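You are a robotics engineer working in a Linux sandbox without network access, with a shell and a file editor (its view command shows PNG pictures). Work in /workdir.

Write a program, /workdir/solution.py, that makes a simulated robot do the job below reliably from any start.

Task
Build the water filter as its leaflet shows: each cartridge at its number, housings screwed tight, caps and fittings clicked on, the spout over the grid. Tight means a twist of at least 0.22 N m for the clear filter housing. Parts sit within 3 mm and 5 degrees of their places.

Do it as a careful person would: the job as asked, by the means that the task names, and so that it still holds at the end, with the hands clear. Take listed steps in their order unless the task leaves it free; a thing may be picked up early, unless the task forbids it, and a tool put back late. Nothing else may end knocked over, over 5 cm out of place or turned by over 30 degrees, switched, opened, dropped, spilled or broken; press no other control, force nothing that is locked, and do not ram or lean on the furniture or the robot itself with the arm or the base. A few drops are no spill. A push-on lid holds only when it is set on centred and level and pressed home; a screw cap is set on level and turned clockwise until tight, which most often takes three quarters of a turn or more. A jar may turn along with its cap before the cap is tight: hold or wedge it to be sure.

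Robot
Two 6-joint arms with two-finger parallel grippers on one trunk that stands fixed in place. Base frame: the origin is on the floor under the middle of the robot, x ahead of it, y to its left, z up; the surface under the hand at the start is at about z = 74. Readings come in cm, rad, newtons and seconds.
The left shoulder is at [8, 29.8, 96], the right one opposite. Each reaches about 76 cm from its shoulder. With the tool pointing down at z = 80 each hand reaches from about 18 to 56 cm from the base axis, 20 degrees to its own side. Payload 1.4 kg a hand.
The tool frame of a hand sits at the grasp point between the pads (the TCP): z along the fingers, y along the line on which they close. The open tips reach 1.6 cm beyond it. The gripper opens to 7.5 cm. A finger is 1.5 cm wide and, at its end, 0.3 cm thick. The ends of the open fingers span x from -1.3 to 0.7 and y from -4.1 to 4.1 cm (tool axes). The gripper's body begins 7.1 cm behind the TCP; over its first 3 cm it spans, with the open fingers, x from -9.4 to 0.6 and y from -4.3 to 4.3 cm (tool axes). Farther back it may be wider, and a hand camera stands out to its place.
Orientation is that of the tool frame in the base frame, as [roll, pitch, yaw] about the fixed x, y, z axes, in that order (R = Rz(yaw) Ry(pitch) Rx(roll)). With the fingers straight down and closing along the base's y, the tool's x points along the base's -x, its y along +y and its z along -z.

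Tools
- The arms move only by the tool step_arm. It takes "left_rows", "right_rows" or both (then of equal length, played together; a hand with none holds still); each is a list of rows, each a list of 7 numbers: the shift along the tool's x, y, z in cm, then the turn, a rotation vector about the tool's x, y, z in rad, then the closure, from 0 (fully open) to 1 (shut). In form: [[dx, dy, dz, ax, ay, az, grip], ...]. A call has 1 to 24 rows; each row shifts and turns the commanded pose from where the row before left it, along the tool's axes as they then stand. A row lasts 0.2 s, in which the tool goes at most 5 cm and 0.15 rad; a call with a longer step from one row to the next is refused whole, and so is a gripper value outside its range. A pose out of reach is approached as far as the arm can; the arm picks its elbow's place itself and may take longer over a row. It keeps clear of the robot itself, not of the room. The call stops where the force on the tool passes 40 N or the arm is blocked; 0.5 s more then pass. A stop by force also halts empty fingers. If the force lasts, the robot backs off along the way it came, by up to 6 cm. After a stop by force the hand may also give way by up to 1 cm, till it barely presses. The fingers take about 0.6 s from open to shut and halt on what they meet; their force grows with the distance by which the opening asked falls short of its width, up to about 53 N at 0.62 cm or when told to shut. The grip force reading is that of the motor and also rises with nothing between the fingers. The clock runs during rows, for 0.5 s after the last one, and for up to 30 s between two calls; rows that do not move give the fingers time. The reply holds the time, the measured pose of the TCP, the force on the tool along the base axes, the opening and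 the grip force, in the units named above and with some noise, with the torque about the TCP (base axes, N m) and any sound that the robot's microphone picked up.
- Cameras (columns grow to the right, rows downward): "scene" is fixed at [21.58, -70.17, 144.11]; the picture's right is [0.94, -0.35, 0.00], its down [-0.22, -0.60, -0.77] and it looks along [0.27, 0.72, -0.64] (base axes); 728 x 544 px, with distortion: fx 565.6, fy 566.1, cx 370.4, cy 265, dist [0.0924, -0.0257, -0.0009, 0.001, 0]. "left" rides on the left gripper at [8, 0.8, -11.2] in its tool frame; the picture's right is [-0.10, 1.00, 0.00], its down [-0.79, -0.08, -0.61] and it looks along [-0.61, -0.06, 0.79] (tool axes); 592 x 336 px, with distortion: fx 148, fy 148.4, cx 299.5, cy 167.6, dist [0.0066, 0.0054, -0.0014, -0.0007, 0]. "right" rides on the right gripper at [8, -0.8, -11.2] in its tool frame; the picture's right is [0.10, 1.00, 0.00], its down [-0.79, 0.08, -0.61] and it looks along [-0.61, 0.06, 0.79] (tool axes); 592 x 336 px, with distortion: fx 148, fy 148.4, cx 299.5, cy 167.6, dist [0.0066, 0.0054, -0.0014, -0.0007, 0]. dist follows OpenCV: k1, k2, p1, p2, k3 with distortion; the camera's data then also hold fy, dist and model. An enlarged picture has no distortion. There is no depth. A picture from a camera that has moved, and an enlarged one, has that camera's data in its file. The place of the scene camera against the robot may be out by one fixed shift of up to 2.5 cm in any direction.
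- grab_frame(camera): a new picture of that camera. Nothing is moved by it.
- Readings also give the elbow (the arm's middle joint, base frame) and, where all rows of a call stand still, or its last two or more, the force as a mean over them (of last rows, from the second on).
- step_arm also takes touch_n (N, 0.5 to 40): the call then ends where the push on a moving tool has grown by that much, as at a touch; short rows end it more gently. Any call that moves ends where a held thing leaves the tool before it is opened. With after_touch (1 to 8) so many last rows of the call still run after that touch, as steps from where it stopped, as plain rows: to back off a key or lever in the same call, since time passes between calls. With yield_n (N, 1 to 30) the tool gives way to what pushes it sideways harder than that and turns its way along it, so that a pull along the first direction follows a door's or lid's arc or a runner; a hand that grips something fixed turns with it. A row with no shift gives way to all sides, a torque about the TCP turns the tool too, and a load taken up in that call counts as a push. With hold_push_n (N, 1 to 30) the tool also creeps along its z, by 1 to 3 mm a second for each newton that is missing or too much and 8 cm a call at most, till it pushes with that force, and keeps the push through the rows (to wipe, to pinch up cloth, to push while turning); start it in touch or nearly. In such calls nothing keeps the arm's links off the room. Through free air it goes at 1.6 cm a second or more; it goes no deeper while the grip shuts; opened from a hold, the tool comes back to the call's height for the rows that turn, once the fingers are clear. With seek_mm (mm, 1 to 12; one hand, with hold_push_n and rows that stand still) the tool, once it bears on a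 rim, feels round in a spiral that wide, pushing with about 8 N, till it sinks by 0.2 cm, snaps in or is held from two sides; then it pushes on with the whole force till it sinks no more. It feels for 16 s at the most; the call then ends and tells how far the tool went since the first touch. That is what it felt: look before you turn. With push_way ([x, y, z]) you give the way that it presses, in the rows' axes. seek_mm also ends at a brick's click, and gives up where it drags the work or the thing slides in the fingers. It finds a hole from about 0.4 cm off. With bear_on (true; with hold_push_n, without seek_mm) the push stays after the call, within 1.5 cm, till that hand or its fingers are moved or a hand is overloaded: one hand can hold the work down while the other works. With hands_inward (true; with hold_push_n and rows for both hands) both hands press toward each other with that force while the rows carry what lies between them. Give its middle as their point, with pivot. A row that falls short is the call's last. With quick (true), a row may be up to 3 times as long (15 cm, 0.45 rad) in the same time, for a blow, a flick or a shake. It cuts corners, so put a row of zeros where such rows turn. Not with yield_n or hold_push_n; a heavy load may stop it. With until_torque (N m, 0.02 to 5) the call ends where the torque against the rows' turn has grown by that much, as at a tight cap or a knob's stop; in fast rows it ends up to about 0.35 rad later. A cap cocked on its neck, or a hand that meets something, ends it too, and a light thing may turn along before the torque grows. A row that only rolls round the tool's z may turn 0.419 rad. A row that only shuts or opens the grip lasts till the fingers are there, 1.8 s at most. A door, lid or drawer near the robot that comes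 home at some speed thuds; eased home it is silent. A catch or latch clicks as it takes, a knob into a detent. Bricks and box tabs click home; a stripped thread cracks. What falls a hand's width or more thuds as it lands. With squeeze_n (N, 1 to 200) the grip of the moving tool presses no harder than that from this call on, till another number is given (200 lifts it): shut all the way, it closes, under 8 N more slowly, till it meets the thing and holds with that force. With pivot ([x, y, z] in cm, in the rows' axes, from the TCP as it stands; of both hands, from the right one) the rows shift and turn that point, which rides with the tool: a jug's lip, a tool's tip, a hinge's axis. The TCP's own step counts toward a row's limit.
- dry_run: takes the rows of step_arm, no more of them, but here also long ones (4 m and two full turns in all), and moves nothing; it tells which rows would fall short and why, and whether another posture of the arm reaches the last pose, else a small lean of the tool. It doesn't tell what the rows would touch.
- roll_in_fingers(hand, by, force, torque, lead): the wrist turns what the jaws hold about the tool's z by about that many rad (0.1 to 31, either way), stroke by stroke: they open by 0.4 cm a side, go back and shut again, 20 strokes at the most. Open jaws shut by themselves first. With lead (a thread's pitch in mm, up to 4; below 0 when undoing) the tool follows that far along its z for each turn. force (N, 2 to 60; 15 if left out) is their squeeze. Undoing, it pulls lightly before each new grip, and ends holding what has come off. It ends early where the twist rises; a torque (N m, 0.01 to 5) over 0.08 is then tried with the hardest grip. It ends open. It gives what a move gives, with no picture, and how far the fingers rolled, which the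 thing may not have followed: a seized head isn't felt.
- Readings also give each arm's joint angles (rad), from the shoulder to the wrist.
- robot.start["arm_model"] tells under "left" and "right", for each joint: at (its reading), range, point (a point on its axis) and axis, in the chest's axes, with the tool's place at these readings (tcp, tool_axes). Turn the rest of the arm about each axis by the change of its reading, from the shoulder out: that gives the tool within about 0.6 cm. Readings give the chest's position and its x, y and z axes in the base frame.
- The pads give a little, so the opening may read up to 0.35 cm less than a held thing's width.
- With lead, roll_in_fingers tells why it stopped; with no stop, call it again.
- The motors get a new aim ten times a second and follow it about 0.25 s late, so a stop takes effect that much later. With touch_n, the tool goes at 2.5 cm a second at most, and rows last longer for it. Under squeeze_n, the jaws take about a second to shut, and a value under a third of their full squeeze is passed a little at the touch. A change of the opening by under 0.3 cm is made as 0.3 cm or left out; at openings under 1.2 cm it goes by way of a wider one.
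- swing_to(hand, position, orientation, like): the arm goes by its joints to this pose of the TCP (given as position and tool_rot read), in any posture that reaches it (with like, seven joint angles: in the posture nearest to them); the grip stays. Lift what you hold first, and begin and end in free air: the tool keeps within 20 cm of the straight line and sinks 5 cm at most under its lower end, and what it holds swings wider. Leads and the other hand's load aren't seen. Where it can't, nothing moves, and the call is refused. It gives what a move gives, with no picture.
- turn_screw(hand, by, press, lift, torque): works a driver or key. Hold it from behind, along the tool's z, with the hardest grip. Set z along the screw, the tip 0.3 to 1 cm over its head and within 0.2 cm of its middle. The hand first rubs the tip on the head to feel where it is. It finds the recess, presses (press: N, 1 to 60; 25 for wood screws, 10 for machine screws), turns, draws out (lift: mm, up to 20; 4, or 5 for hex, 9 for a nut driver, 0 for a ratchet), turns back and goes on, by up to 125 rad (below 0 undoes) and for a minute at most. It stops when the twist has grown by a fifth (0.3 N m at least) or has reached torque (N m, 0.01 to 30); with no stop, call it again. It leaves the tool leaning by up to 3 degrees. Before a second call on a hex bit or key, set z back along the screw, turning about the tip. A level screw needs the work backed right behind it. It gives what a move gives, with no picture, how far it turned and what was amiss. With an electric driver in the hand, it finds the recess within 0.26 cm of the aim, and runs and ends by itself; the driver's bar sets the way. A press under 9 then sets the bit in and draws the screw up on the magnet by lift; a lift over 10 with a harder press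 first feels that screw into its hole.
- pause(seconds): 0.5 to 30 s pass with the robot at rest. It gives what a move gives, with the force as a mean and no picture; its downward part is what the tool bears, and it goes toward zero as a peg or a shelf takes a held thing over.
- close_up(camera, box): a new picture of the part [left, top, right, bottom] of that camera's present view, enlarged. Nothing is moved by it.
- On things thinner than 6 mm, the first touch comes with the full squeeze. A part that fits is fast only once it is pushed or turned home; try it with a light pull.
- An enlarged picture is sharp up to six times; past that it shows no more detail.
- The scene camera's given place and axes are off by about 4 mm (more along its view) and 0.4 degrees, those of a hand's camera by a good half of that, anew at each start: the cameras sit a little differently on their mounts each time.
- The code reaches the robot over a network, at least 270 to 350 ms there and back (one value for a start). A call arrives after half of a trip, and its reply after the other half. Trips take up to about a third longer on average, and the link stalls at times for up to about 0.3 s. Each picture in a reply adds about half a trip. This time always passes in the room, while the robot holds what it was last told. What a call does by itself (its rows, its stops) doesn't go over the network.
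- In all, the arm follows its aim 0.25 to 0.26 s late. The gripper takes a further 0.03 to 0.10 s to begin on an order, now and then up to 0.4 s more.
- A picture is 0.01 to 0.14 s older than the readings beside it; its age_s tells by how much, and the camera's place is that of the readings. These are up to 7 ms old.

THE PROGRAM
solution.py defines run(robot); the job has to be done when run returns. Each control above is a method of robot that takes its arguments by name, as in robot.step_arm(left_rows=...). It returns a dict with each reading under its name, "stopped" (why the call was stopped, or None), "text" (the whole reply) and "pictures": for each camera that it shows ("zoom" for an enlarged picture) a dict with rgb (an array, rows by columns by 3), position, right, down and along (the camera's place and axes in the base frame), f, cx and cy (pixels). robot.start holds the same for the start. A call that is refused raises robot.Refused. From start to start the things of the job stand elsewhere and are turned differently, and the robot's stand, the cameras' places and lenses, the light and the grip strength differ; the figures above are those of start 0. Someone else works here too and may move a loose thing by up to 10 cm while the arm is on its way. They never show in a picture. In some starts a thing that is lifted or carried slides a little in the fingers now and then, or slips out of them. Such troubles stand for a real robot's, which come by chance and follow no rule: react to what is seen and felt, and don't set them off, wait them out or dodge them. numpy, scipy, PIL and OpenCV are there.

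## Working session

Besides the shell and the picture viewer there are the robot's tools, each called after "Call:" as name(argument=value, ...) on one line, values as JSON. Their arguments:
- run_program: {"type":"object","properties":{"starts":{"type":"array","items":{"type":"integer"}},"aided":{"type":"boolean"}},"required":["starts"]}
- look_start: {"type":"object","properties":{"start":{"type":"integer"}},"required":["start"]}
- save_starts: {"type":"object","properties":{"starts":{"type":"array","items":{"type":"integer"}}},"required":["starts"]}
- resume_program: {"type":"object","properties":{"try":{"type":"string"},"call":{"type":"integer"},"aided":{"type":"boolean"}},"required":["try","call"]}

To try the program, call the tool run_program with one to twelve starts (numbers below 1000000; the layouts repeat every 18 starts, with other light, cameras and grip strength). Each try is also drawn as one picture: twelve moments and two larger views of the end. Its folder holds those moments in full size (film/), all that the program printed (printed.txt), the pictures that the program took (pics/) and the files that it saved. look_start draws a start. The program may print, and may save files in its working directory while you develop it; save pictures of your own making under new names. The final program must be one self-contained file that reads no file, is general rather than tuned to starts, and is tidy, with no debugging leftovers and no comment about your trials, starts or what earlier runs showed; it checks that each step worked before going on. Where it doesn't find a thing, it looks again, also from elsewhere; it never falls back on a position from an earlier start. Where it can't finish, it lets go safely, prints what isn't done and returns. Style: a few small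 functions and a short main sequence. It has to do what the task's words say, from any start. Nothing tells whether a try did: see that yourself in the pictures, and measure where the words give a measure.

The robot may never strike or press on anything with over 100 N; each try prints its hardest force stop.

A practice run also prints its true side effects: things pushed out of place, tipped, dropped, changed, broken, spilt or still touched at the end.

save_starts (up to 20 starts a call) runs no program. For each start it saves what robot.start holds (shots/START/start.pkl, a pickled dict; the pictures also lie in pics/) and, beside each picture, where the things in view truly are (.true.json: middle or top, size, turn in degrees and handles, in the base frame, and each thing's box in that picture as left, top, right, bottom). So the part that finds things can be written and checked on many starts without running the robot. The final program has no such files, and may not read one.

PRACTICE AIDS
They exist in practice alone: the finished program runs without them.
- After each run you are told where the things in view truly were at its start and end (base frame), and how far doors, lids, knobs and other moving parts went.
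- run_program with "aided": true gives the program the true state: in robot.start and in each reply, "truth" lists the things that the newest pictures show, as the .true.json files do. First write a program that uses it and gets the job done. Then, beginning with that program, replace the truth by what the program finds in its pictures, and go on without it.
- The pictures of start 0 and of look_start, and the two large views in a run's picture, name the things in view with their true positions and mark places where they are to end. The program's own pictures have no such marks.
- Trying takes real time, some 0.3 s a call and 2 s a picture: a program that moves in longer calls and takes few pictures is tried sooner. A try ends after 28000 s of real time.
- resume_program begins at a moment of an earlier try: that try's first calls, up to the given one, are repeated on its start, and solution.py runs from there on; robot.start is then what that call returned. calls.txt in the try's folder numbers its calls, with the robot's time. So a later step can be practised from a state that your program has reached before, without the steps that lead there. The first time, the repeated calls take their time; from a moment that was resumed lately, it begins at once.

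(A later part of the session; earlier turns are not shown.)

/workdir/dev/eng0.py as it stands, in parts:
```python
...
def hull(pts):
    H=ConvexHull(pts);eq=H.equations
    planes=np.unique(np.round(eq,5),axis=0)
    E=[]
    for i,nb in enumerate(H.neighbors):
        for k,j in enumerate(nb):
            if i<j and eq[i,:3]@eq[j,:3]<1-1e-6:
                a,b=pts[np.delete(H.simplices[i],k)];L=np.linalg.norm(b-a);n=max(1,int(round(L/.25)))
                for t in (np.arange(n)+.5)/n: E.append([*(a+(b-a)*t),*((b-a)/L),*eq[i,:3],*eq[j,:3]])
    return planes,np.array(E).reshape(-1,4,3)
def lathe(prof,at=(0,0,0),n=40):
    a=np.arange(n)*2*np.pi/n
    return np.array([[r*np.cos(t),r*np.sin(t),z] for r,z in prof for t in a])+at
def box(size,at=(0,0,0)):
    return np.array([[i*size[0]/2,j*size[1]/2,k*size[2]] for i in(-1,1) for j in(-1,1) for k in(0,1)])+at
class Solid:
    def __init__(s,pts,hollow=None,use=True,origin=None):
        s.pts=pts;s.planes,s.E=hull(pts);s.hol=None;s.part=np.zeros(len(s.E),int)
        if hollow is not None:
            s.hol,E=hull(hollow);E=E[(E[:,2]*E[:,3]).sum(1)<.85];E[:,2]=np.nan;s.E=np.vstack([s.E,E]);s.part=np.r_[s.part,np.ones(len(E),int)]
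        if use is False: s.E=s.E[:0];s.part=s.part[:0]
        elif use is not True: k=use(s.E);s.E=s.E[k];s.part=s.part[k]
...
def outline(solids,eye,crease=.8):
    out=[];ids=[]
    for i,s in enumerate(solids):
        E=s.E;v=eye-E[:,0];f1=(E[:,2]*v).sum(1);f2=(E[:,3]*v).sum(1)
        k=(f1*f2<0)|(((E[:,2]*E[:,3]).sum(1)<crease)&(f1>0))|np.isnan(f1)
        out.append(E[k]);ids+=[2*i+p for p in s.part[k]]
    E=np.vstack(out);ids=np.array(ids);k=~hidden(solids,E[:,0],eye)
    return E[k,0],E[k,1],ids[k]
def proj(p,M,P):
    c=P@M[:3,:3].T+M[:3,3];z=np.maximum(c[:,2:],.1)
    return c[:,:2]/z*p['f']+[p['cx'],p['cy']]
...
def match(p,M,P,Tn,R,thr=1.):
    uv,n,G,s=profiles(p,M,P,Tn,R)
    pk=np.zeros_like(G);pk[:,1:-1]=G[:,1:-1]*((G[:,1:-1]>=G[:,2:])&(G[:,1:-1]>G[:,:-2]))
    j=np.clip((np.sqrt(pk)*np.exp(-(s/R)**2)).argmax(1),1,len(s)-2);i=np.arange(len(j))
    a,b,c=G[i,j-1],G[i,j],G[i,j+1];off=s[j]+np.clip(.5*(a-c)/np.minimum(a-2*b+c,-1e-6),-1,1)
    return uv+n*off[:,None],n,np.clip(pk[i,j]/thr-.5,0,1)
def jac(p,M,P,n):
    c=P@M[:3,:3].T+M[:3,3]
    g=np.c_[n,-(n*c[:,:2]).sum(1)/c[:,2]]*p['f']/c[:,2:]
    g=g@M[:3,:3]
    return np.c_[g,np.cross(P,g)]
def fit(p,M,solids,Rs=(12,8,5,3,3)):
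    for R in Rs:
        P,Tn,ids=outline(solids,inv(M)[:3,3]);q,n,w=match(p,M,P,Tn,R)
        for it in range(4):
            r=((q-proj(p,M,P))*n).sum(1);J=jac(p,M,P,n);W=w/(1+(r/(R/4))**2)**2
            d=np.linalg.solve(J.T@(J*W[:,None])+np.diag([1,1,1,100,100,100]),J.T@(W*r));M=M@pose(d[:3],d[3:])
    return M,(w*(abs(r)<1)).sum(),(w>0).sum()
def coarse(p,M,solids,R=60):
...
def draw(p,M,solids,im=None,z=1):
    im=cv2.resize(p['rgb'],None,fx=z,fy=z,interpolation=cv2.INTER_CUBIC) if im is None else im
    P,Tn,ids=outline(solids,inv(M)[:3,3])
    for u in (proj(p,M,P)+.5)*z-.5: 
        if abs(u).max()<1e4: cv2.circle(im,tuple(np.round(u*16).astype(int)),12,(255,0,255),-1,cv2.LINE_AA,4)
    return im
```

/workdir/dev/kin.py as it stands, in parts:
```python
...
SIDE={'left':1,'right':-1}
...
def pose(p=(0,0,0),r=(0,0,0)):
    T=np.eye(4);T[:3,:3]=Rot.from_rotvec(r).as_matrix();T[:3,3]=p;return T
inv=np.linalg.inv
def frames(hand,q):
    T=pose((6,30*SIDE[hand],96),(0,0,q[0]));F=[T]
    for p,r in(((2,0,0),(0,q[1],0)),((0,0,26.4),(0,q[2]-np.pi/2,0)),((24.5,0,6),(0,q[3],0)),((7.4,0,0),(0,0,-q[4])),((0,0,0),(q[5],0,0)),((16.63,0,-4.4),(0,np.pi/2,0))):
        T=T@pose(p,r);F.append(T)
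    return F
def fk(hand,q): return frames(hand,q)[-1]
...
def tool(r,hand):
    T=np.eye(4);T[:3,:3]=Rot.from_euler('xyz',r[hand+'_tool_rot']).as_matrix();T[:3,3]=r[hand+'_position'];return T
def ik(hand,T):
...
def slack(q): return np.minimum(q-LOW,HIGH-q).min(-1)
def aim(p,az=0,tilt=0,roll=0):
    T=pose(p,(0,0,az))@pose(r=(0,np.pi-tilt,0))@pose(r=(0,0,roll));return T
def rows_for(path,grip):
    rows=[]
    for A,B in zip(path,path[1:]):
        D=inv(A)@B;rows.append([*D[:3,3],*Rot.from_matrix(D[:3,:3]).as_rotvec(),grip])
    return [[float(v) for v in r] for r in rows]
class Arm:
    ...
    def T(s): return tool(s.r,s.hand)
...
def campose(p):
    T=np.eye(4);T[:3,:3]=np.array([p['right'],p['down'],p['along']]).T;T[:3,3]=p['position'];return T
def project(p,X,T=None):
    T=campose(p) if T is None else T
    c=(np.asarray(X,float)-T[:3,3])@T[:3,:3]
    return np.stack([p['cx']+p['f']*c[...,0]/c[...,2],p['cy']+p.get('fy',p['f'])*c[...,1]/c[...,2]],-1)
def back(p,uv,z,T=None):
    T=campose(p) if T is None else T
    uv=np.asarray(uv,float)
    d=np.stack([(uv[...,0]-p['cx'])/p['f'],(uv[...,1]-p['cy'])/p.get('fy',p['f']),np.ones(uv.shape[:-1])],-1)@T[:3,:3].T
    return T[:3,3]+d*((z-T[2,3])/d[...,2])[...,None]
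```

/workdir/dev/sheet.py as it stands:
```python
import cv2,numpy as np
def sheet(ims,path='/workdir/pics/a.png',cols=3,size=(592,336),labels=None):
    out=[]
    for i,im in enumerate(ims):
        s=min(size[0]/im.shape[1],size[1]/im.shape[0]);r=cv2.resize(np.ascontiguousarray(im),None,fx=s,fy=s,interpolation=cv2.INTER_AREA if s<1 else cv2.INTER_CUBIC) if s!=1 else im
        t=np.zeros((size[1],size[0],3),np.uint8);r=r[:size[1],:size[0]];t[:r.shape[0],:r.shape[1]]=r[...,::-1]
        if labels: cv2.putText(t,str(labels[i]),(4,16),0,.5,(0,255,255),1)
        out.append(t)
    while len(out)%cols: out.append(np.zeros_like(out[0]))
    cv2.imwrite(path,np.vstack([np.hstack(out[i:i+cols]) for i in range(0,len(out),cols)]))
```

View /workdir/pics/a.png

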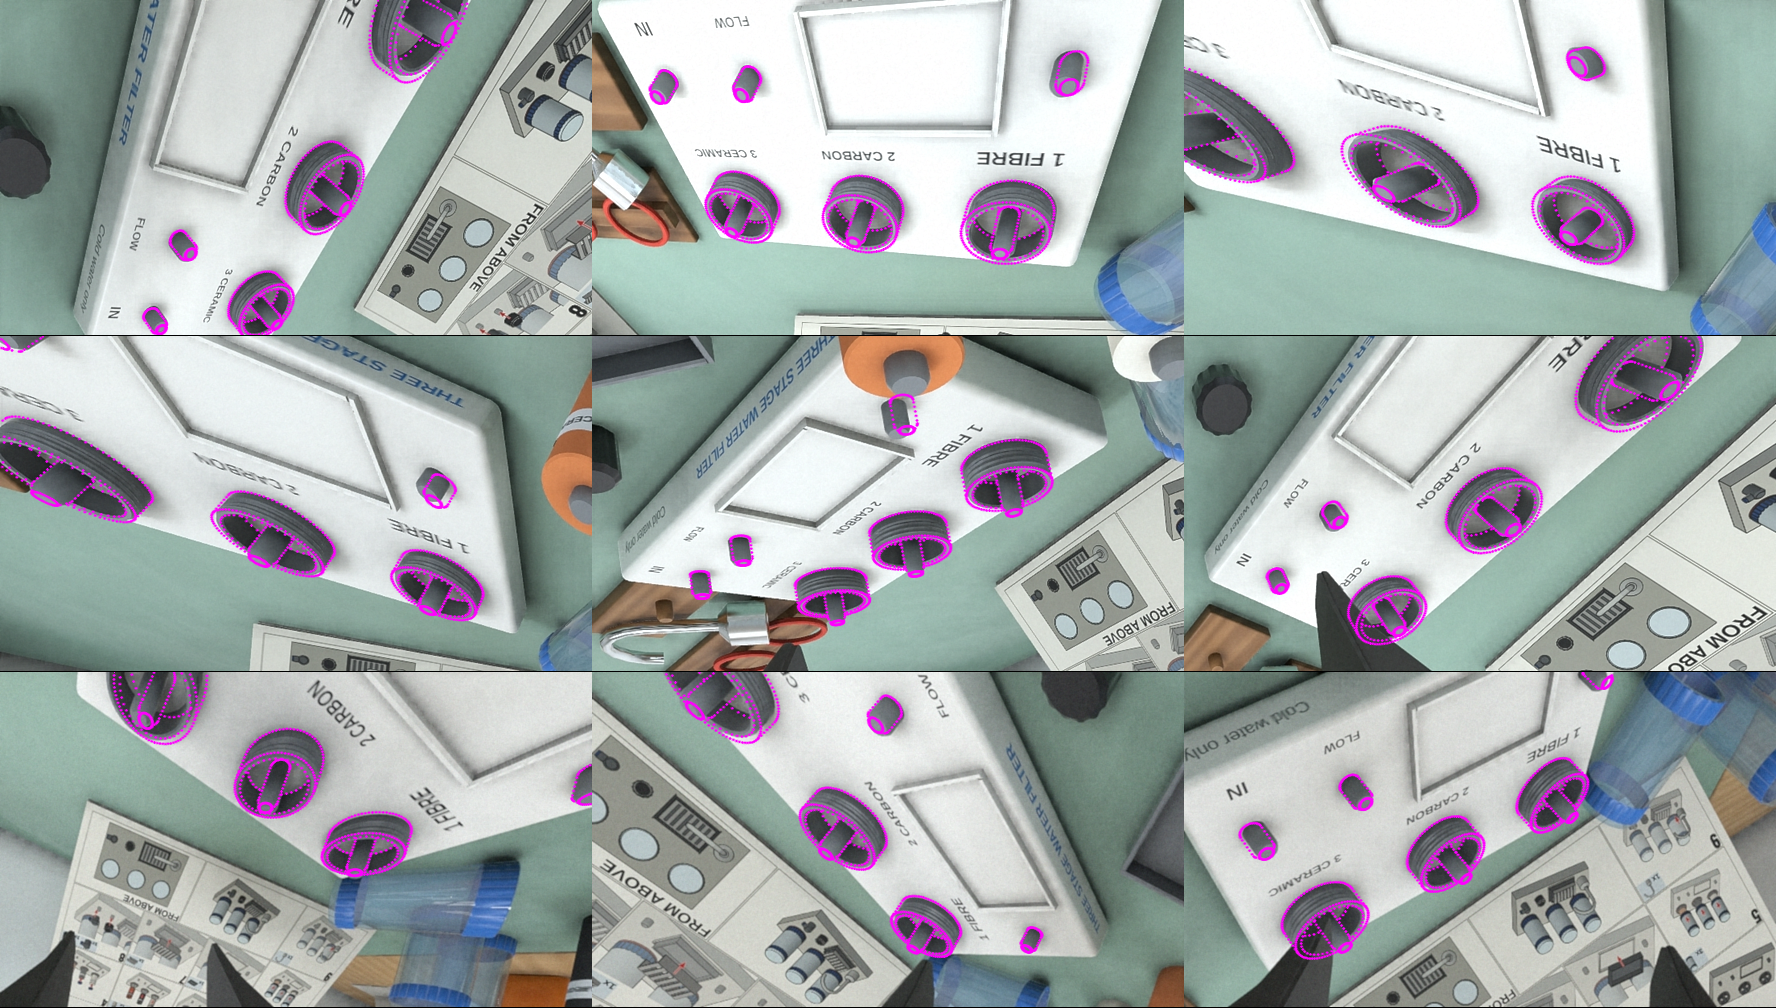

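```bash
cd /workdir; python3 - <<'E'
s=open('dev/eng0.py').read()
s=s.replace("E.append([*(a+(b-a)*t),*((b-a)/L),*eq[i,:3],*eq[j,:3]])","E.append([*(a+(b-a)*t),*((b-a)/L),*eq[i,:3],*eq[j,:3],*np.delete(H.simplices[i],k),t])").replace("reshape(-1,4,3)","reshape(-1,5,3)")
s=s.replace("s.pts=pts;s.planes","s.pts=pts if hollow is None else np.vstack([pts,hollow]);s.planes").replace("E[:,2]=np.nan;","E[:,2]=np.nan;E[:,4,:2]+=len(pts);")
s=s.replace("out.append(E[k]);ids+=[2*i+p for p in s.part[k]]","out.append(E[k]);ids.append(E[k,4]+[n0,n0,0]);n0+=len(s.pts)").replace("out=[];ids=[]","out=[];ids=[];n0=0").replace("ids=np.array(ids)","ids=np.vstack(ids)")
s+='''
def verts(S): return np.vstack([s.pts for s in S])
def at(V,ids): return V[ids[:,0].astype(int)]*(1-ids[:,2:])+V[ids[:,1].astype(int)]*ids[:,2:]
def refine(build,g,free,groups,Rs=(4,3,2,2),crease=.8):
    """groups: list of [pose M (object->frame), [(picture, frame->camera)]]"""
    for R in Rs:
        S=build(g);V=verts(S);dV=[(verts(build({**g,k:g[k]+.01}))-V)/.01 for k in free]
        n=len(free);A=np.eye(n)*10;b=np.zeros(n);keep=[];rs=[]
        for G in groups:
            Js=[];Ks=[];r=[];W=[]
            for p,C in G[1]:
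                M=C@G[0];P,Tn,ids=outline(S,inv(M)[:3,3],crease);q,nn,w=match(p,M,P,Tn,R)
                e=((q-proj(p,M,P))*nn).sum(1);J=jac(p,M,P,nn)
                Js.append(J);Ks.append(np.array([(J[:,:3]*at(d,ids)).sum(1) for d in dV]).T);r.append(e);W.append(w/(1+(e/(R/2.5))**2)**2)
            J,K,r,W=np.vstack(Js),np.vstack(Ks),np.concatenate(r),np.concatenate(W);rs.append(np.sqrt((W*r*r).sum()/(W.sum()+1e-9)))
            H=inv(J.T@(J*W[:,None])+np.diag([10,10,10,100,100,100]));JK=J.T@(K*W[:,None]);jr=J.T@(W*r)
            A+=K.T@(K*W[:,None])-JK.T@H@JK;b+=K.T@(W*r)-JK.T@H@jr;keep.append((H,JK,jr))
        d=np.linalg.solve(A,b)
        for G,(H,JK,jr) in zip(groups,keep):
            e=H@(jr-JK@d);G[0]=G[0]@pose(e[:3],e[3:])
        g={**g,**{k:g[k]+x for k,x in zip(free,d)}}
    print('rms',np.median(rs).round(2),{k:round(float(v),3) for k,v in g.items()})
    return g
'''
open('dev/eng0.py','w').write(s)
E
cat > /tmp/b1.py <<'E'
import sys;sys.path.insert(0,'/workdir/dev')
from eng0 import *
from sheet import sheet
def slab(g):
    r=g['br'];out=[]
    for i in(-1,1):
      for j in(-1,1):
        for a in np.linspace(0,np.pi/2,4):
            for rr,z in[(r*np.cos(b),-r+r*np.sin(b)) for b in np.linspace(0,np.pi/2,4)[:3]]+[(0.001,0),(r,-g['bh'])]:
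                out.append([g['bx']+i*(g['bw']/2-r+rr*np.cos(a)),g['by']+j*(g['bl']/2-r+rr*np.sin(a)),z])
    return np.array(out)
def base(g,full=True):
    S=[Solid(slab(g),use=full and (lambda E:E[:,0,2]>-2.5))]
    for y in(8.8,0,-8.8):
        S.append(Solid(lathe([(g['nr'],0),(g['nr'],g['nh'])],(4.2,y,0)),lathe([(g['ni'],0),(g['ni'],g['nh'])],(4.2,y,0))))
        S.append(Solid(lathe([(g['sr'],0),(g['sr'],g['sh']-.5),(g['s2'],g['sh'])],(4.2,y,0))))
    for i in '123':
        S.append(Solid(lathe([(g['tr'],0),(g['tr'],g['th']-.3),(g['t2'],g['th'])],(g['tx'+i],g['ty'+i],0))))
    if full: S.append(Solid(box((g['fw'],g['fl'],g['fh']),(g['fx'],g['fy'],0)),box((g['fw']-2*g['ft'],g['fl']-2*g['ft'],g['fh']),(g['fx'],g['fy'],0))))
    return S
g=dict(nr=2.35,nh=1.5,ni=2.0,sr=.6,s2=.35,sh=3.0,tr=.55,t2=.35,th=1.5,tx1=-4.5,tx2=-4.5,tx3=-4.5,ty1=10.6,ty2=-5.2,ty3=-10.6,br=.4,bw=17,bl=26,bh=2.8,bx=0,by=0,fw=6.2,fl=9.2,fh=.4,fx=-4.5,fy=3,ft=.2)
if __name__=='__main__':
    L=pickle.load(open('/workdir/runs/004_start0/log.pkl','rb'))
    S=base(g,False);B=pose((49.7,1.85,76.8));ims=[];G=[]
    for v in L['views']:
        p=v['zoom'];M0=inv(campose(p))@B
        M,a,b=max((fit(p,M,S) for M in coarse(p,M0,S)),key=lambda x:x[1])
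        if a/b>.5:G.append([M,[(p,np.eye(4))]])
    print(len(G))
    free=[k for k in g if k[0] in 'nst']
    g=refine(lambda g:base(g,False),g,free,G,(5,4,3,3,2,2,2))
    pickle.dump((g,G),open('/tmp/g1.pkl','wb'))
    S=base(g)
    sheet([draw(G[i][1][0][0],G[i][0],S,z=1.5) for i in(4,12,16,30)],cols=2,size=(888,504))
E
time python3 /tmp/b1.py
```

```text
42
rms 0.34 {'nr': 2.376, 'nh': 1.526, 'ni': 2.018, 'sr': 0.593, 's2': 0.4, 'sh': 2.986, 'tr': 0.583, 't2': 0.444, 'th': 1.375, 'tx1': -4.413, 'tx2': -4.414, 'tx3': -4.415, 'ty1': 10.374, 'ty2': -5.178, 'ty3': -10.386, 'br': 0.4, 'bw': 17.0, 'bl': 26.0, 'bh': 2.8, 'bx': 0.0, 'by': 0.0, 'fw': 6.2, 'fl': 9.2, 'fh': 0.4, 'fx': -4.5, 'fy': 3.0, 'ft': 0.2}
real	0m45.725s
user	0m44.001s
sys	0m0.838s
```

View /workdir/pics/a.png

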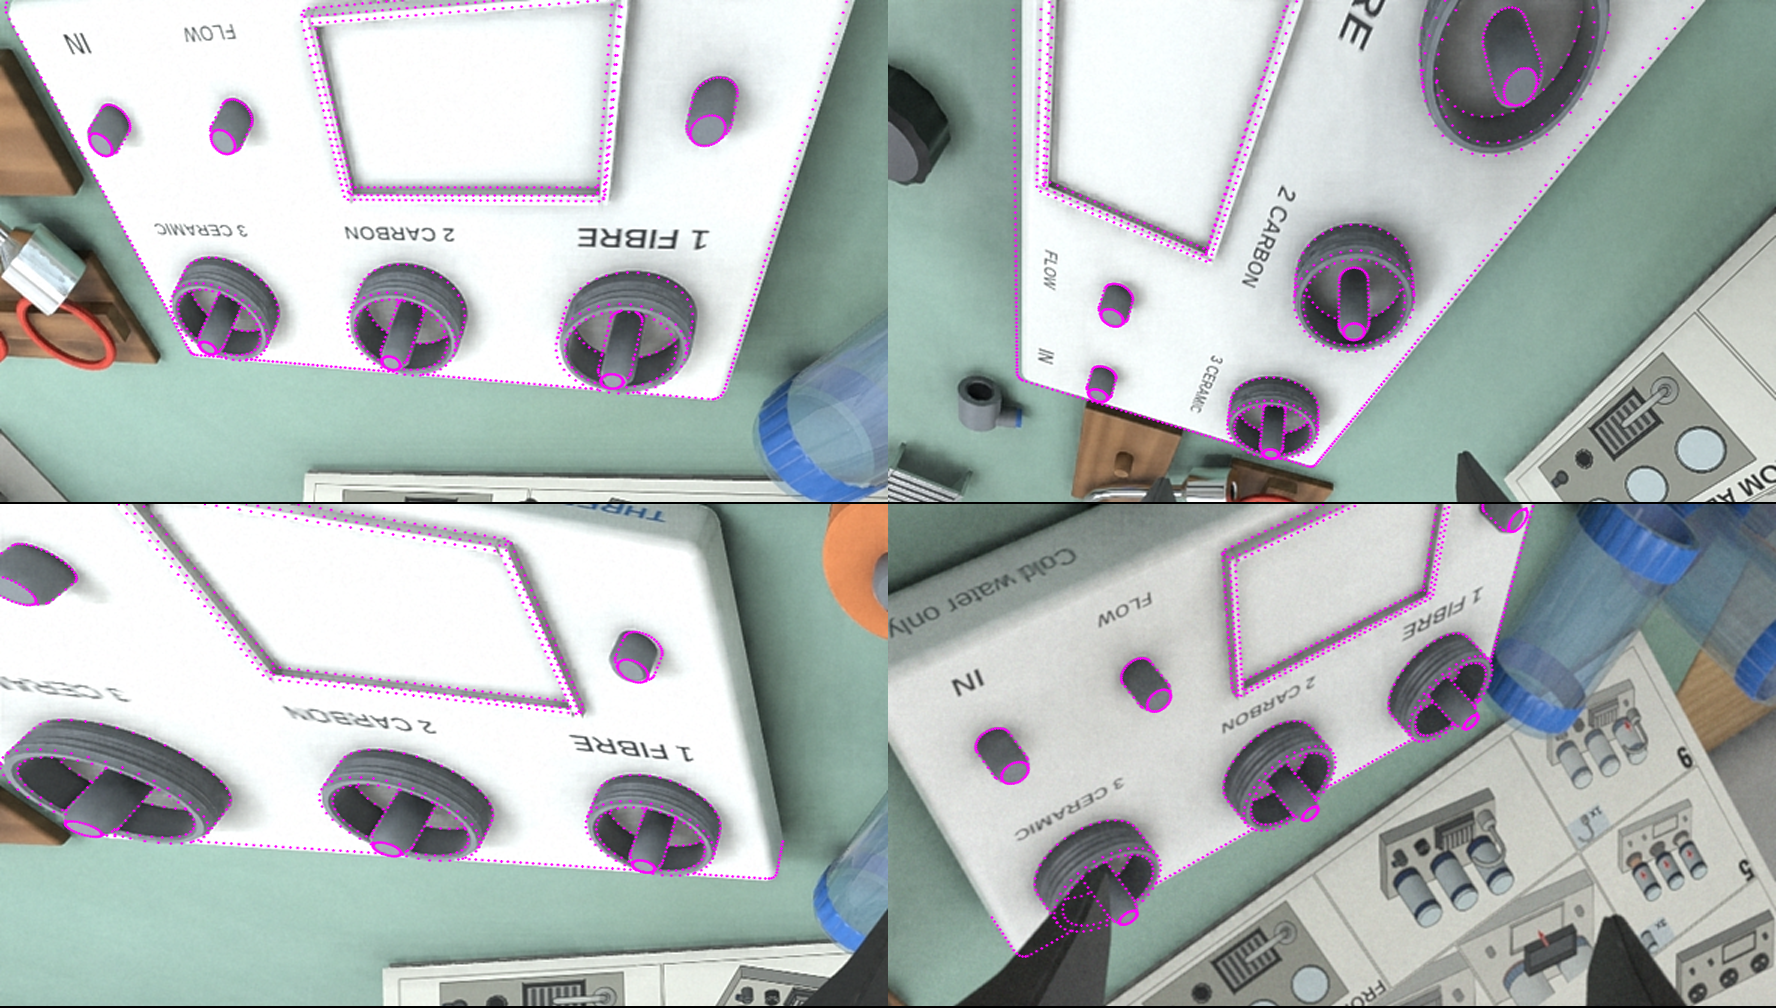

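```bash
cd /workdir; cp /tmp/b1.py dev/b1.py; cat > /tmp/b2.py <<'E'
import sys;sys.path.insert(0,'/workdir/dev')
from b1 import *
g,G=pickle.load(open('/tmp/g1.pkl','rb'))
g['fx']=-4.4
S=base(g);S[0]=Solid(slab(g))
def b2(g):
    S=base(g);S[0]=Solid(slab(g));return S
free=[k for k in g if k not in('bx',)]+['bx']
g=refine(b2,g,free,G,(4,3,3,2,2))
S=b2(g)
out={}
for s,B in((0,pose((49.7,1.85,76.8))),(1,None),(4,None)):
    L=pickle.load(open(f'/workdir/runs/004_start{s}/log.pkl','rb'))
    if B is None:
        import json
        p=L['start']['pictures']['scene']
        uv={1:[(240,298),(252,258)],4:[(406,184),(438,246)]}[s]
        X=back(p,uv,78);d=X[0]-X[1];a=np.arctan2(d[1],d[0])-np.pi/2
        B=pose((*X[0,:2],76.8),(0,0,a))@pose((-4.2,-8.8,0));print(B[:3,3],a)
    res=[]
    for v in L['views']:
        p=v['zoom'];M0=inv(campose(p))@B
        M,a,b=max((fit(p,M,S) for M in coarse(p,M0,base(g,False))),key=lambda x:x[1])
        res.append((v['hand'],v['r'],campose(p),M,a,b,v['T']))
    print(s,np.round([r[4]/r[5] for r in res],2))
    out[s]=(B,res)
pickle.dump((g,out),open('/workdir/dev/cal.pkl','wb'))
E
time python3 /tmp/b2.py
```

```text
rms 0.31 {'nr': 2.378, 'nh': 1.519, 'ni': 2.016, 'sr': 0.595, 's2': 0.4, 'sh': 2.985, 'tr': 0.58, 't2': 0.444, 'th': 1.382, 'tx1': -4.401, 'tx2': -4.399, 'tx3': -4.4, 'ty1': 10.224, 'ty2': -5.182, 'ty3': -10.386, 'br': 0.469, 'bw': 17.191, 'bl': 25.997, 'bh': 2.764, 'bx': 0.098, 'by': 0.002, 'fw': 6.2, 'fl': 9.209, 'fh': 0.378, 'fx': -4.415, 'fy': 2.997, 'ft': 0.252}
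0 [0.67 0.8  0.64 0.64 0.56 0.6  0.8  0.52 0.78 0.86 0.75 0.78 0.8  0.71 0.57 0.84 0.82 0.65 0.83 0.75 0.7  0.66 0.7  0.6  0.72 0.85 0.71 0.81 0.77 0.65 0.75 0.75 0.83 0.81 0.61 0.82 0.83 0.81 0.75
 0.81 0.76 0.84 0.73 0.81]
[42.926 -8.707 76.8  ] 0.010309009699551286
1 [0.76 0.79 0.68 0.59 0.62 0.62 0.77 0.69 0.73 0.75 0.79 0.79 0.52 0.78 0.8  0.82 0.83 0.69 0.76 0.71 0.73 0.68 0.77 0.81 0.72 0.77 0.74 0.8  0.75 0.79 0.76 0.57 0.8  0.82 0.61 0.8  0.81 0.76 0.73
 0.76 0.69 0.75 0.7  0.66]
[41.283 14.484 76.8  ] -0.30227355856914273
4 [0.46 0.46 0.46 0.5  0.43 0.45 0.52 0.46 0.45 0.45 0.43 0.42 0.48 0.46 0.45 0.44 0.52 0.5  0.42 0.48 0.4  0.44 0.42 0.45 0.47 0.39 0.44 0.42 0.48 0.41 0.57 0.47 0.51 0.54 0.44 0.43 0.5  0.58 0.52
 0.51 0.47 0.51 0.52 0.37]
real	2m17.872s
user	2m21.085s
sys	0m3.002s
```

```bash
cd /workdir
cat > /tmp/c1.py <<'E'
import sys;sys.path.insert(0,'/workdir/dev')
from kin import *
from scipy.optimize import least_squares
g,out=pickle.load(open('/workdir/dev/cal.pkl','rb'))
def torque(h,q):
    F=frames(h,q);m=[(2,(0,0,13),1.0),(2,(0,0,26.4),.4),(3,(12,0,4),.7),(4,(4,0,0),.4),(6,(5,0,0),1.0)]
    com=[(F[1]@[0,0,13,1],1.2,1),(F[2]@[12,0,4,1],.9,2),(F[3]@[4,0,0,1],.4,3),(F[5]@[6,0,0,1],1.0,5)]
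    ax=[F[0][:3,2],F[1][:3,1],F[2][:3,1],F[3][:3,1],-F[4][:3,2],F[5][:3,0]]
    return np.array([sum(np.cross(c[:3]-F[j][:3,3],[0,0,-9.8*w])@ax[j] for c,w,k in com if k>=j)/100 for j in range(6)])
for s in(0,1):
  B,res=out[s]
  for h in SIDE:
    R=[r for r in res if r[0]==h and r[4]/r[5]>.6]
    Q=[ik(h,tool(r[1],h)) for r in R];mount=inv(tool(R[0][1],h))@R[0][2];TQ=[torque(h,q) for q in Q]
    Ct=[B@inv(r[3]) for r in R]
    def resid(x,mode):
        e=[];Bd=pose(B[:3,3])@pose((x[0],x[1],0),(0,0,x[2]))@pose(-B[:3,3])
        for q,t,C in zip(Q,TQ,Ct):
            dq=x[3:9]+(x[15:21]*t if mode>=2 else 0)+(x[21:27]*np.tanh(t/.1) if mode>=3 else 0)
            T=fk(h,q+dq)@(pose(x[9:12],x[12:15]) if mode>=1 else np.eye(4))
            D=inv(T)@Bd@C@inv(mount);e+=[*D[:3,3],*Rot.from_matrix(D[:3,:3]).as_rotvec()*20]
        return np.r_[e,x[:3]*.05,x[3:]*.05]
    e=resid(np.zeros(27),0)[:6*len(R)].reshape(-1,6);print(s,h,len(R),'raw mean',e.mean(0)[:3],np.degrees(e.mean(0)[3:]/20),'sd',e.std(0)[:3],np.degrees(e.std(0)[3:]/20))
    for mode in range(4):
        o=least_squares(resid,np.zeros(27),args=(mode,),loss='soft_l1',f_scale=.1);e=o.fun[:6*len(R)].reshape(-1,6);x=o.x
        print('  mode',mode,'sd',e.std(0)[:3],np.degrees(e.std(0)[3:]/20),'B',x[:2],np.degrees(x[2]).round(2),'dq',np.degrees(x[3:9]).round(2),'\n        mount',x[9:12],np.degrees(x[12:15]).round(2),'flex',np.degrees(x[15:21]).round(2),np.degrees(x[21:]).round(2))
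E
time python3 /tmp/c1.py
```

```text
0 left 19 raw mean [-0.451  0.812  1.361] [-1.237  0.744  0.525] sd [0.752 0.56  0.266] [0.94  1.236 0.316]
  mode 0 sd [0.25  0.231 0.176] [0.517 0.513 0.241] B [-1.349  0.775] 0.98 dq [ 0.33  0.3   1.73 -1.41 -2.06 -0.02] 
        mount [0. 0. 0.] [0. 0. 0.] flex [0. 0. 0. 0. 0. 0.] [0. 0. 0. 0. 0. 0.]
  mode 1 sd [0.225 0.169 0.169] [0.511 0.474 0.251] B [-1.162  0.685] 0.84 dq [ 0.26 -0.09  1.85 -1.28 -2.18  1.56] 
        mount [-0.25   0.012  0.302] [ 0.27  0.22 -1.54] flex [0. 0. 0. 0. 0. 0.] [0. 0. 0. 0. 0. 0.]
  mode 2 sd [0.234 0.16  0.179] [0.432 0.492 0.239] B [-1.15   0.679] 0.86 dq [ 0.27 -0.56  0.44 -1.02 -2.08  1.8 ] 
        mount [-0.238  0.014  0.516] [ 0.19  0.2  -1.79] flex [-0.    0.04  0.24  0.32  1.1   0.  ] [0. 0. 0. 0. 0. 0.]
  mode 3 sd [0.219 0.136 0.178] [0.498 0.511 0.245] B [-1.119  0.664] 0.91 dq [ 0.22 -0.27 -0.01 -0.87 -2.1   2.08] 
        mount [-0.24   0.017  0.526] [ 0.16  0.18 -2.16] flex [ 0.    0.04  0.32  0.27 -3.87  0.  ] [ 0.   -0.27 -0.01 -0.12  0.87  0.  ]
0 right 22 raw mean [-0.924  0.518  0.678] [-0.606 -2.297 -1.557] sd [0.377 0.807 0.157] [1.909 1.101 0.938]
  mode 0 sd [0.088 0.118 0.159] [0.297 0.234 0.129] B [-0.156 -0.114] 0.6 dq [ 0.29  0.61  0.52 -4.45 -0.29 -1.99] 
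        mount [0. 0. 0.] [0. 0. 0.] flex [0. 0. 0. 0. 0. 0.] [0. 0. 0. 0. 0. 0.]
  mode 1 sd [0.085 0.094 0.15 ] [0.307 0.217 0.129] B [-0.025 -0.018] 0.56 dq [ 0.25  0.5   0.4  -4.23 -0.18 -0.42] 
        mount [-0.062  0.005  0.188] [-0.12  0.07 -1.58] flex [0. 0. 0. 0. 0. 0.] [0. 0. 0. 0. 0. 0.]
  mode 2 sd [0.069 0.087 0.146] [0.269 0.144 0.115] B [-0.012 -0.009] 0.56 dq [ 0.26 -0.08 -0.58 -4.19 -0.23 -0.59] 
        mount [-0.057  0.003  0.396] [-0.03  0.02 -1.37] flex [-0.    0.04  0.18  0.47  1.01  0.  ] [0. 0. 0. 0. 0. 0.]
  mode 3 sd [0.067 0.09  0.146] [0.237 0.143 0.113] B [-0.041 -0.03 ] 0.55 dq [ 0.26 -2.42 -0.15 -4.51 -0.21 -0.43] 
        mount [-0.067  0.004  0.372] [-0.05  0.   -1.53] flex [-0.    0.03  0.15  0.31  0.3  -0.  ] [-0.    2.35 -0.15  0.4   0.13  0.  ]
1 left 20 raw mean [ 0.695 -0.125  0.909] [-1.689  1.718  2.109] sd [0.405 0.427 0.253] [1.339 1.215 0.709]
  mode 0 sd [0.123 0.088 0.187] [0.404 0.226 0.173] B [-0.535  0.564] -0.87 dq [-0.92  0.59  1.6  -0.05 -2.12  2.04] 
        mount [0. 0. 0.] [0. 0. 0.] flex [0. 0. 0. 0. 0. 0.] [0. 0. 0. 0. 0. 0.]
  mode 1 sd [0.084 0.074 0.177] [0.393 0.194 0.169] B [-0.422  0.444] -1.0 dq [-0.9   0.58  0.92  0.58 -2.16  1.27] 
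        mount [0.085 0.001 0.336] [0.14 0.02 0.91] flex [0. 0. 0. 0. 0. 0.] [0. 0. 0. 0. 0. 0.]
  mode 2 sd [0.088 0.064 0.172] [0.322 0.198 0.171] B [-0.433  0.456] -0.97 dq [-0.92  0.38  0.1   0.78 -2.18  1.25] 
        mount [0.086 0.001 0.414] [0.1  0.03 0.89] flex [ 0.    0.01  0.16 -0.07  1.15  0.  ] [0. 0. 0. 0. 0. 0.]
  mode 3 sd [0.088 0.063 0.172] [0.32  0.205 0.171] B [-0.435  0.458] -0.97 dq [-0.91  0.19  0.04  2.2  -2.19  1.23] 
        mount [0.087 0.001 0.41 ] [0.1  0.02 0.91] flex [ 0.    0.01  0.16 -0.04 -0.3   0.  ] [ 0.    0.19  0.04 -1.44  0.28  0.  ]
1 right 21 raw mean [ 0.606  0.356 -0.457] [ 0.61  -1.712  0.591] sd [0.352 0.505 0.375] [1.151 0.787 0.642]
  mode 0 sd [0.151 0.202 0.154] [0.342 0.406 0.212] B [1.486 0.727] -0.13 dq [ 0.78 -0.27  0.83 -2.82  0.94  1.45] 
        mount [0. 0. 0.] [0. 0. 0.] flex [0. 0. 0. 0. 0. 0.] [0. 0. 0. 0. 0. 0.]
  mode 1 sd [0.087 0.081 0.136] [0.342 0.4   0.207] B [1.246 0.638] -0.26 dq [ 0.62  0.23  1.05 -3.44  0.98  3.97] 
        mount [ 0.164  0.026 -0.489] [-0.06 -0.13 -2.58] flex [0. 0. 0. 0. 0. 0.] [0. 0. 0. 0. 0. 0.]
  mode 2 sd [0.083 0.07  0.138] [0.312 0.353 0.216] B [1.183 0.612] -0.25 dq [ 0.61 -0.6   0.44 -3.27  0.96  3.91] 
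        mount [ 0.135  0.026 -0.402] [-0.07 -0.17 -2.54] flex [ 0.    0.08  0.16 -0.04  1.03  0.  ] [0. 0. 0. 0. 0. 0.]
  mode 3 sd [0.083 0.064 0.136] [0.302 0.358 0.211] B [1.179 0.61 ] -0.24 dq [ 0.62 -0.64  0.03 -3.44  0.96  3.89] 
        mount [ 0.135  0.025 -0.404] [-0.07 -0.17 -2.52] flex [-0.    0.06  0.24 -0.19  0.93 -0.  ] [-0.    0.15  0.03  0.26  0.02  0.  ]
real	0m22.288s
user	0m22.205s
sys	0m0.071s
```

```bash
cd /workdir
cat > solution.py <<'E'
import sys;sys.path.insert(0,'/workdir/dev')
from kin import *
def run(robot):
    st=robot.start;rng=np.random.default_rng(1)
    log={'start':st,'moves':[],'pics':[]}
    sc=st['pictures']['scene']
    for h in SIDE:
        cmd=tool(st,h);grip=0
        def go(q,n=None,wait=0):
            nonlocal cmd
            q0=ik(h,cmd);n=n or int(abs(q-q0).sum()/.1)+1
            P=[cmd]+[fk(h,q0+(q-q0)*t) for t in np.linspace(0,1,n+1)[1:]];rows=rows_for(P,grip)+[[0,0,0,0,0,0,grip]]*wait
            for i in range(0,len(rows),24): r=robot.step_arm(**{h+'_rows':rows[i:i+24]})
            cmd=P[-1];log['moves'].append((h,q,{k:v for k,v in r.items() if k!='pictures'}))
            if r['stopped']: print(r['stopped'])
            return r
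        for p,az,tilt in(((48,0,93),-.6,.6),((35,25,92),0,.2)):
            q=ik(h,aim((p[0],p[1]*SIDE[h],p[2]),az*SIDE[h],tilt));go(q)
            for i in range(8): go(q+rng.choice([-1,1],6)*.04)
            d=np.zeros(6)
            for i in range(14):
                d=d*.7+rng.normal(0,.012,6);go(q+d,1)
            go(q+d,1,3)
        if (h=='left')==(sc['position'][1]>0):
            d=sc['position'][:2]-[35,20*SIDE[h]];a0=np.arctan2(d[1],d[0])
            for az,tilt,roll,grip in((0,0,0,0),(0,0,.8,0),(0,0,-.8,0),(0,0,1.57,0),(0,0,-1.57,0),(0,.6,1.57,0),(0,.6,-1.57,0),(0,1.2,0,0),(0,1.2,1.,0),(0,1.2,-1.,0),(0,0,0,1),(0,0,1.57,1),(0,0,-1.57,1)):
                T=aim((38+15*tilt,25*SIDE[h],93+6*tilt),az,tilt,roll)
                if slack(ik(h,T))<0: continue
                r=go(ik(h,T),wait=3);c=(T@[-2,0,-8,1])[:3];uv=project(sc,c);w=sc['f']*22/np.linalg.norm(c-sc['position'])
                box=[int(max(0,uv[0]-w)),int(max(0,uv[1]-w*.75)),int(min(728,uv[0]+w)),int(min(544,uv[1]+w*.75))]
                log['pics'].append((h,r,robot.close_up(camera='scene',box=box)['pictures']['zoom'],robot.close_up(camera=h,box=[150,110,450,280])['pictures']['zoom']))
        grip=0;go(ik(h,aim((25,45*SIDE[h],98),.6*SIDE[h],.2)))
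    pickle.dump(log,open('log.pkl','wb'))
E
```

```text
(no output)
```

Call:
run_program(starts=[1,10])

```text
start 1: the program ran to its end; ended at 242 s after 146 calls; force stops 0; side effects: none; picture: runs/006_start1/film.png
truly, at the start (base frame, cm): red seal ring middle [52.1, -27.9, 76.0], turned -90.0 degrees; white filter cartridge middle [39.2, 25.2, 79.1], turned -78.0 degrees; red seal ring middle [52.0, -36.3, 76.0], turned -90.0 degrees; black filter cartridge middle [31.2, 18.8, 79.1], turned 24.0 degrees; red seal ring middle [52.0, -44.7, 76.0], turned -90.0 degrees; orange filter cartridge middle [37.4, 9.3, 79.1], turned -101.0 degrees; grey drip dish middle [27.1, -6.5, 74.8], turned 23.0 degrees; steel drip grid middle [26.8, -35.0, 75.1], turned 144.0 degrees; blue end cap middle [26.8, 9.5, 74.7], turned -100.0 degrees; clear filter housing middle [50.4, 10.3, 76.9], turned 43.0 degrees; blue end cap middle [24.8, 16.0, 74.7], turned 165.0 degrees; clear filter housing middle [52.4, 20.6, 79.8], turned -81.0 degrees; blue end cap middle [26.7, 25.4, 74.7], turned 53.0 degrees; clear filter housing middle [51.5, 28.3, 79.8], turned -90.0 degrees; curved spout middle [40.4, -26.6, 75.2], turned -133.0 degrees; black flow knob middle [26.6, -27.0, 75.2], turned 45.0 degrees
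truly, at the end (base frame, cm): red seal ring middle [52.1, -27.9, 76.0], turned -90.0 degrees; white filter cartridge middle [39.2, 25.2, 79.1], turned -78.0 degrees; red seal ring middle [52.0, -36.3, 76.0], turned -90.0 degrees; black filter cartridge middle [31.2, 18.8, 79.1], turned 24.0 degrees; red seal ring middle [52.0, -44.7, 76.0], turned -90.0 degrees; orange filter cartridge middle [37.4, 9.3, 79.1], turned -101.0 degrees; grey drip dish middle [27.1, -6.5, 74.8], turned 23.0 degrees; steel drip grid middle [26.8, -35.0, 75.1], turned 144.0 degrees; blue end cap middle [26.8, 9.5, 74.7], turned -100.0 degrees; clear filter housing middle [50.4, 10.3, 76.9], turned 43.0 degrees; blue end cap middle [24.8, 16.0, 74.7], turned 165.0 degrees; clear filter housing middle [52.4, 20.6, 79.8], turned -81.0 degrees; blue end cap middle [26.7, 25.4, 74.7], turned 53.0 degrees; clear filter housing middle [51.5, 28.3, 79.8], turned -90.0 degrees; curved spout middle [40.4, -26.6, 75.2], turned -133.0 degrees; black flow knob middle [26.6, -27.0, 75.2], turned 45.0 degrees

start 10: the program ran to its end; ended at 253 s after 146 calls; force stops 0; side effects: none; picture: runs/006_start10/film.png
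truly, at the start (base frame, cm): red seal ring middle [53.8, -13.2, 76.0], turned -87.0 degrees; white filter cartridge middle [38.3, 37.2, 79.1], turned 152.0 degrees; red seal ring middle [48.9, -20.8, 75.9], turned -119.0 degrees; black filter cartridge middle [37.8, 43.9, 79.1], turned 145.0 degrees; red seal ring middle [54.7, -30.0, 76.0], turned -87.0 degrees; orange filter cartridge middle [41.9, 27.9, 79.1], turned -158.0 degrees; grey drip dish middle [28.4, -17.2, 74.8], turned 58.0 degrees; steel drip grid middle [35.9, -31.2, 75.1], turned 28.0 degrees; blue end cap middle [30.8, 25.0, 74.7], turned -137.0 degrees; clear filter housing middle [49.6, 29.0, 76.9], turned 52.0 degrees; blue end cap middle [31.9, 33.7, 74.7], turned 4.0 degrees; clear filter housing middle [65.3, 33.5, 76.9], turned -21.0 degrees; blue end cap middle [31.0, 39.9, 74.7], turned -66.0 degrees; clear filter housing middle [50.9, 42.1, 79.8], turned -100.0 degrees; curved spout middle [45.7, -21.9, 75.5], turned 101.0 degrees; black flow knob middle [45.6, -28.4, 75.2], turned -91.0 degrees
truly, at the end (base frame, cm): red seal ring middle [53.8, -13.2, 76.0], turned -87.0 degrees; white filter cartridge middle [38.3, 37.2, 79.1], turned 152.0 degrees; red seal ring middle [48.9, -20.8, 75.9], turned -119.0 degrees; black filter cartridge middle [37.8, 43.9, 79.1], turned 145.0 degrees; red seal ring middle [54.7, -30.0, 76.0], turned -87.0 degrees; orange filter cartridge middle [41.9, 27.9, 79.1], turned -158.0 degrees; grey drip dish middle [28.4, -17.2, 74.8], turned 58.0 degrees; steel drip grid middle [35.9, -31.2, 75.1], turned 28.0 degrees; blue end cap middle [30.8, 25.0, 74.7], turned -137.0 degrees; clear filter housing middle [49.6, 29.0, 76.9], turned 52.0 degrees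; blue end cap middle [31.9, 33.7, 74.7], turned 4.0 degrees; clear filter housing middle [65.3, 33.5, 76.9], turned -21.0 degrees; blue end cap middle [31.0, 39.9, 74.7], turned -66.0 degrees; clear filter housing middle [50.9, 42.1, 79.8], turned -100.0 degrees; curved spout middle [45.7, -21.9, 75.5], turned 101.0 degrees; black flow knob middle [45.6, -28.4, 75.2], turned -91.0 degrees
```

```bash
cd /workdir; cat > /tmp/t.py <<'E'
import sys;sys.path.insert(0,'/workdir/dev')
from kin import *
import matplotlib
E
cat > /tmp/t.py <<'E'
import sys;sys.path.insert(0,'/workdir/dev')
from kin import *
for s in(1,10):
    L=pickle.load(open(f'/workdir/runs/006_start{s}/log.pkl','rb'))
    for h in SIDE:
        M=[m for m in L['moves'] if m[0]==h][:48]
        qc=np.array([m[1] for m in M]);qm=np.array([ik(h,tool(m[2],h)) for m in M])
        e=(qc-qm)*1000;dm=np.diff(qm,axis=0,prepend=qm[:1])*1000;dc=np.diff(qc,axis=0,prepend=qc[:1])*1000
        for k in(0,24):
            a=slice(k+1,k+24)
            pos=np.array([np.median(e[a][dm[a][:,j]>4,j]) for j in range(6)]);neg=np.array([np.median(e[a][dm[a][:,j]<-4,j]) for j in range(6)])
            sd=np.array([np.std(e[a][dm[a][:,j]>4,j]) for j in range(6)])
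            print(s,h,'lag',((pos-neg)/2).round(1),'bias',((pos+neg)/2).round(1),'sd',sd.round(1))
        if s==1 and h=='left':
            for i in range(1,24): print(' | '.join('%4.0f %4.0f %4.0f'%(dc[i,j],dm[i,j],e[i,j]) for j in range(6)))
E
python3 /tmp/t.py
```

```text
1 left lag [ 1.   2.5  2.8  9.7  7.9 11.6] bias [ 0.3 -1.3  1.2 -3.   0.5  0.9] sd [0.9 2.2 6.2 4.8 2.9 5.8]
1 left lag [ 1.7  3.8  3.4  8.5  9.7 12.6] bias [ 0.9 -2.2  1.4 -1.5  0.3  3.3] sd [2.6 1.2 4.2 3.8 2.8 2.9]
 -40  -43    2 |   40   39   -3 |   40   38   14 |   40    9    4 |  -40  -34  -14 |  -40  -18  -10
  80   80    1 |    0   -2   -1 |  -80  -59   -7 |  -80  -61  -14 |   80   54   12 |    0   -4   -6
 -80  -80    2 |    0    1   -2 |    0  -12    5 |    0   -4  -11 |    0    5    7 |   80   56   18
   0    1    1 |  -80  -78   -4 |   80   87   -2 |   80   53   16 |    0    2    5 |    0   11    7
  80   79    2 |    0   -3   -1 |  -80  -68  -14 |    0    9    8 |  -80  -64  -11 |  -80  -60  -14
 -80  -77   -1 |    0    3   -4 |   80   65    1 |  -80  -54  -18 |    0   -7   -4 |    0   -6   -8
  80   76    3 |    0   -2   -2 |    0    7   -6 |    0  -16   -2 |    0    0   -4 |   80   53   19
 -80  -74   -3 |    0   -1   -1 |  -80  -80   -6 |    0    1   -3 |    0    0   -4 |    0   12    7
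   7    3    2 |   17   17   -1 |   38   23    9 |   35   25    7 |   43   24   14 |  -37  -20  -11
  35   36    1 |   -7   -4   -4 |   -4    7   -2 |   26   18   15 |    7   12    9 |    7    0   -4
  -7   -4   -2 |  -11   -9   -6 |    4    2   -0 |   -5    7    3 |  -18   -0   -8 |  -11   -3  -12
   0   -1   -0 |    1   -0   -5 |   -1   -2    1 |   -4    2   -3 |    3   -2   -3 |   -6  -10   -7
   8    6    2 |   23   14    4 |    5    4    2 |  -14   -5  -11 |   10    2    5 |   -4   -2   -9
   9   10    1 |   -8    1   -5 |   10   -2   14 |    0    3  -14 |  -17   -2  -10 |   -0   -3   -7
  -3   -4    1 |   11    4    2 |  -15   -4    3 |  -13   -9  -18 |    6   -1   -2 |   -2   -2   -8
  -0    2   -1 |   13   14    1 |  -19  -19    2 |    7   -7   -3 |   16    8    6 |    1   -1   -6
 -13  -11   -2 |    9    8    2 |   10    5    7 |   13    4    6 |   -7   -2    1 |  -14   -4  -16
  -0    0   -3 |   -8   -1   -5 |   13   16    4 |    1    3    3 |  -21   -3  -16 |   -6   -9  -13
  12    8   -0 |    8    2    2 |   -8    1   -4 |   -2   -0    2 |   11   -5   -1 |   16   -1    4
   8    7    1 |    1   -0    2 |    1   -1   -2 |   -4    0   -3 |   15    6    8 |  -22   -4  -14
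  -7   -5   -0 |   -2    1   -1 |  -15  -22    4 |    4    1   -0 |  -10   -3    1 |   22    0    8
  -4   -3   -2 |    6    4    1 |   21   14   11 |    3    0    3 |  -10   -1   -8 |  -13   -0   -4
   0   -1   -1 |    0    1   -0 |    0   -0   11 |    0    1    1 |    0   -0   -8 |    0   -1   -4
1 right lag [ 0.6  3.9  1.4  9.1  9.9 11.1] bias [ 1.6  1.2 -7.9  5.8 -0.9  1.1] sd [1.  2.  3.7 5.2 4.3 3.2]
1 right lag [2.  4.7 2.1 7.2 9.1 9.9] bias [ 1.9  3.  -8.3  4.6  0.3 -1.7] sd [1.2 3.6 4.  4.4 5.1 3.8]
10 left lag [-0.3  5.   2.9  7.7  8.7 10.2] bias [ -84.7  121.2   14.  -130.8  -40.5   34.7] sd [2.8 8.2 6.1 6.7 3.  3.6]
10 left lag [-0.7  2.4  0.6  7.   8.4  6.6] bias [-124.1  106.1   58.4 -188.7  -56.5  -23.3] sd [ 3.6 14.4  9.6  4.   3.8  4.3]
10 right lag [ 1.2  7.2 -1.1  8.3  9.3 10.9] bias [ 0.2 -0.7 -2.5 -1.5  0.  -0.3] sd [1.3 2.9 5.2 6.4 2.2 2.7]
10 right lag [ 0.9  5.7  2.7  7.8  8.3 11.8] bias [ 0.6  2.  -3.3  0.1  0.6 -1.8] sd [1.9 3.1 3.2 1.8 2.5 2.6]
```

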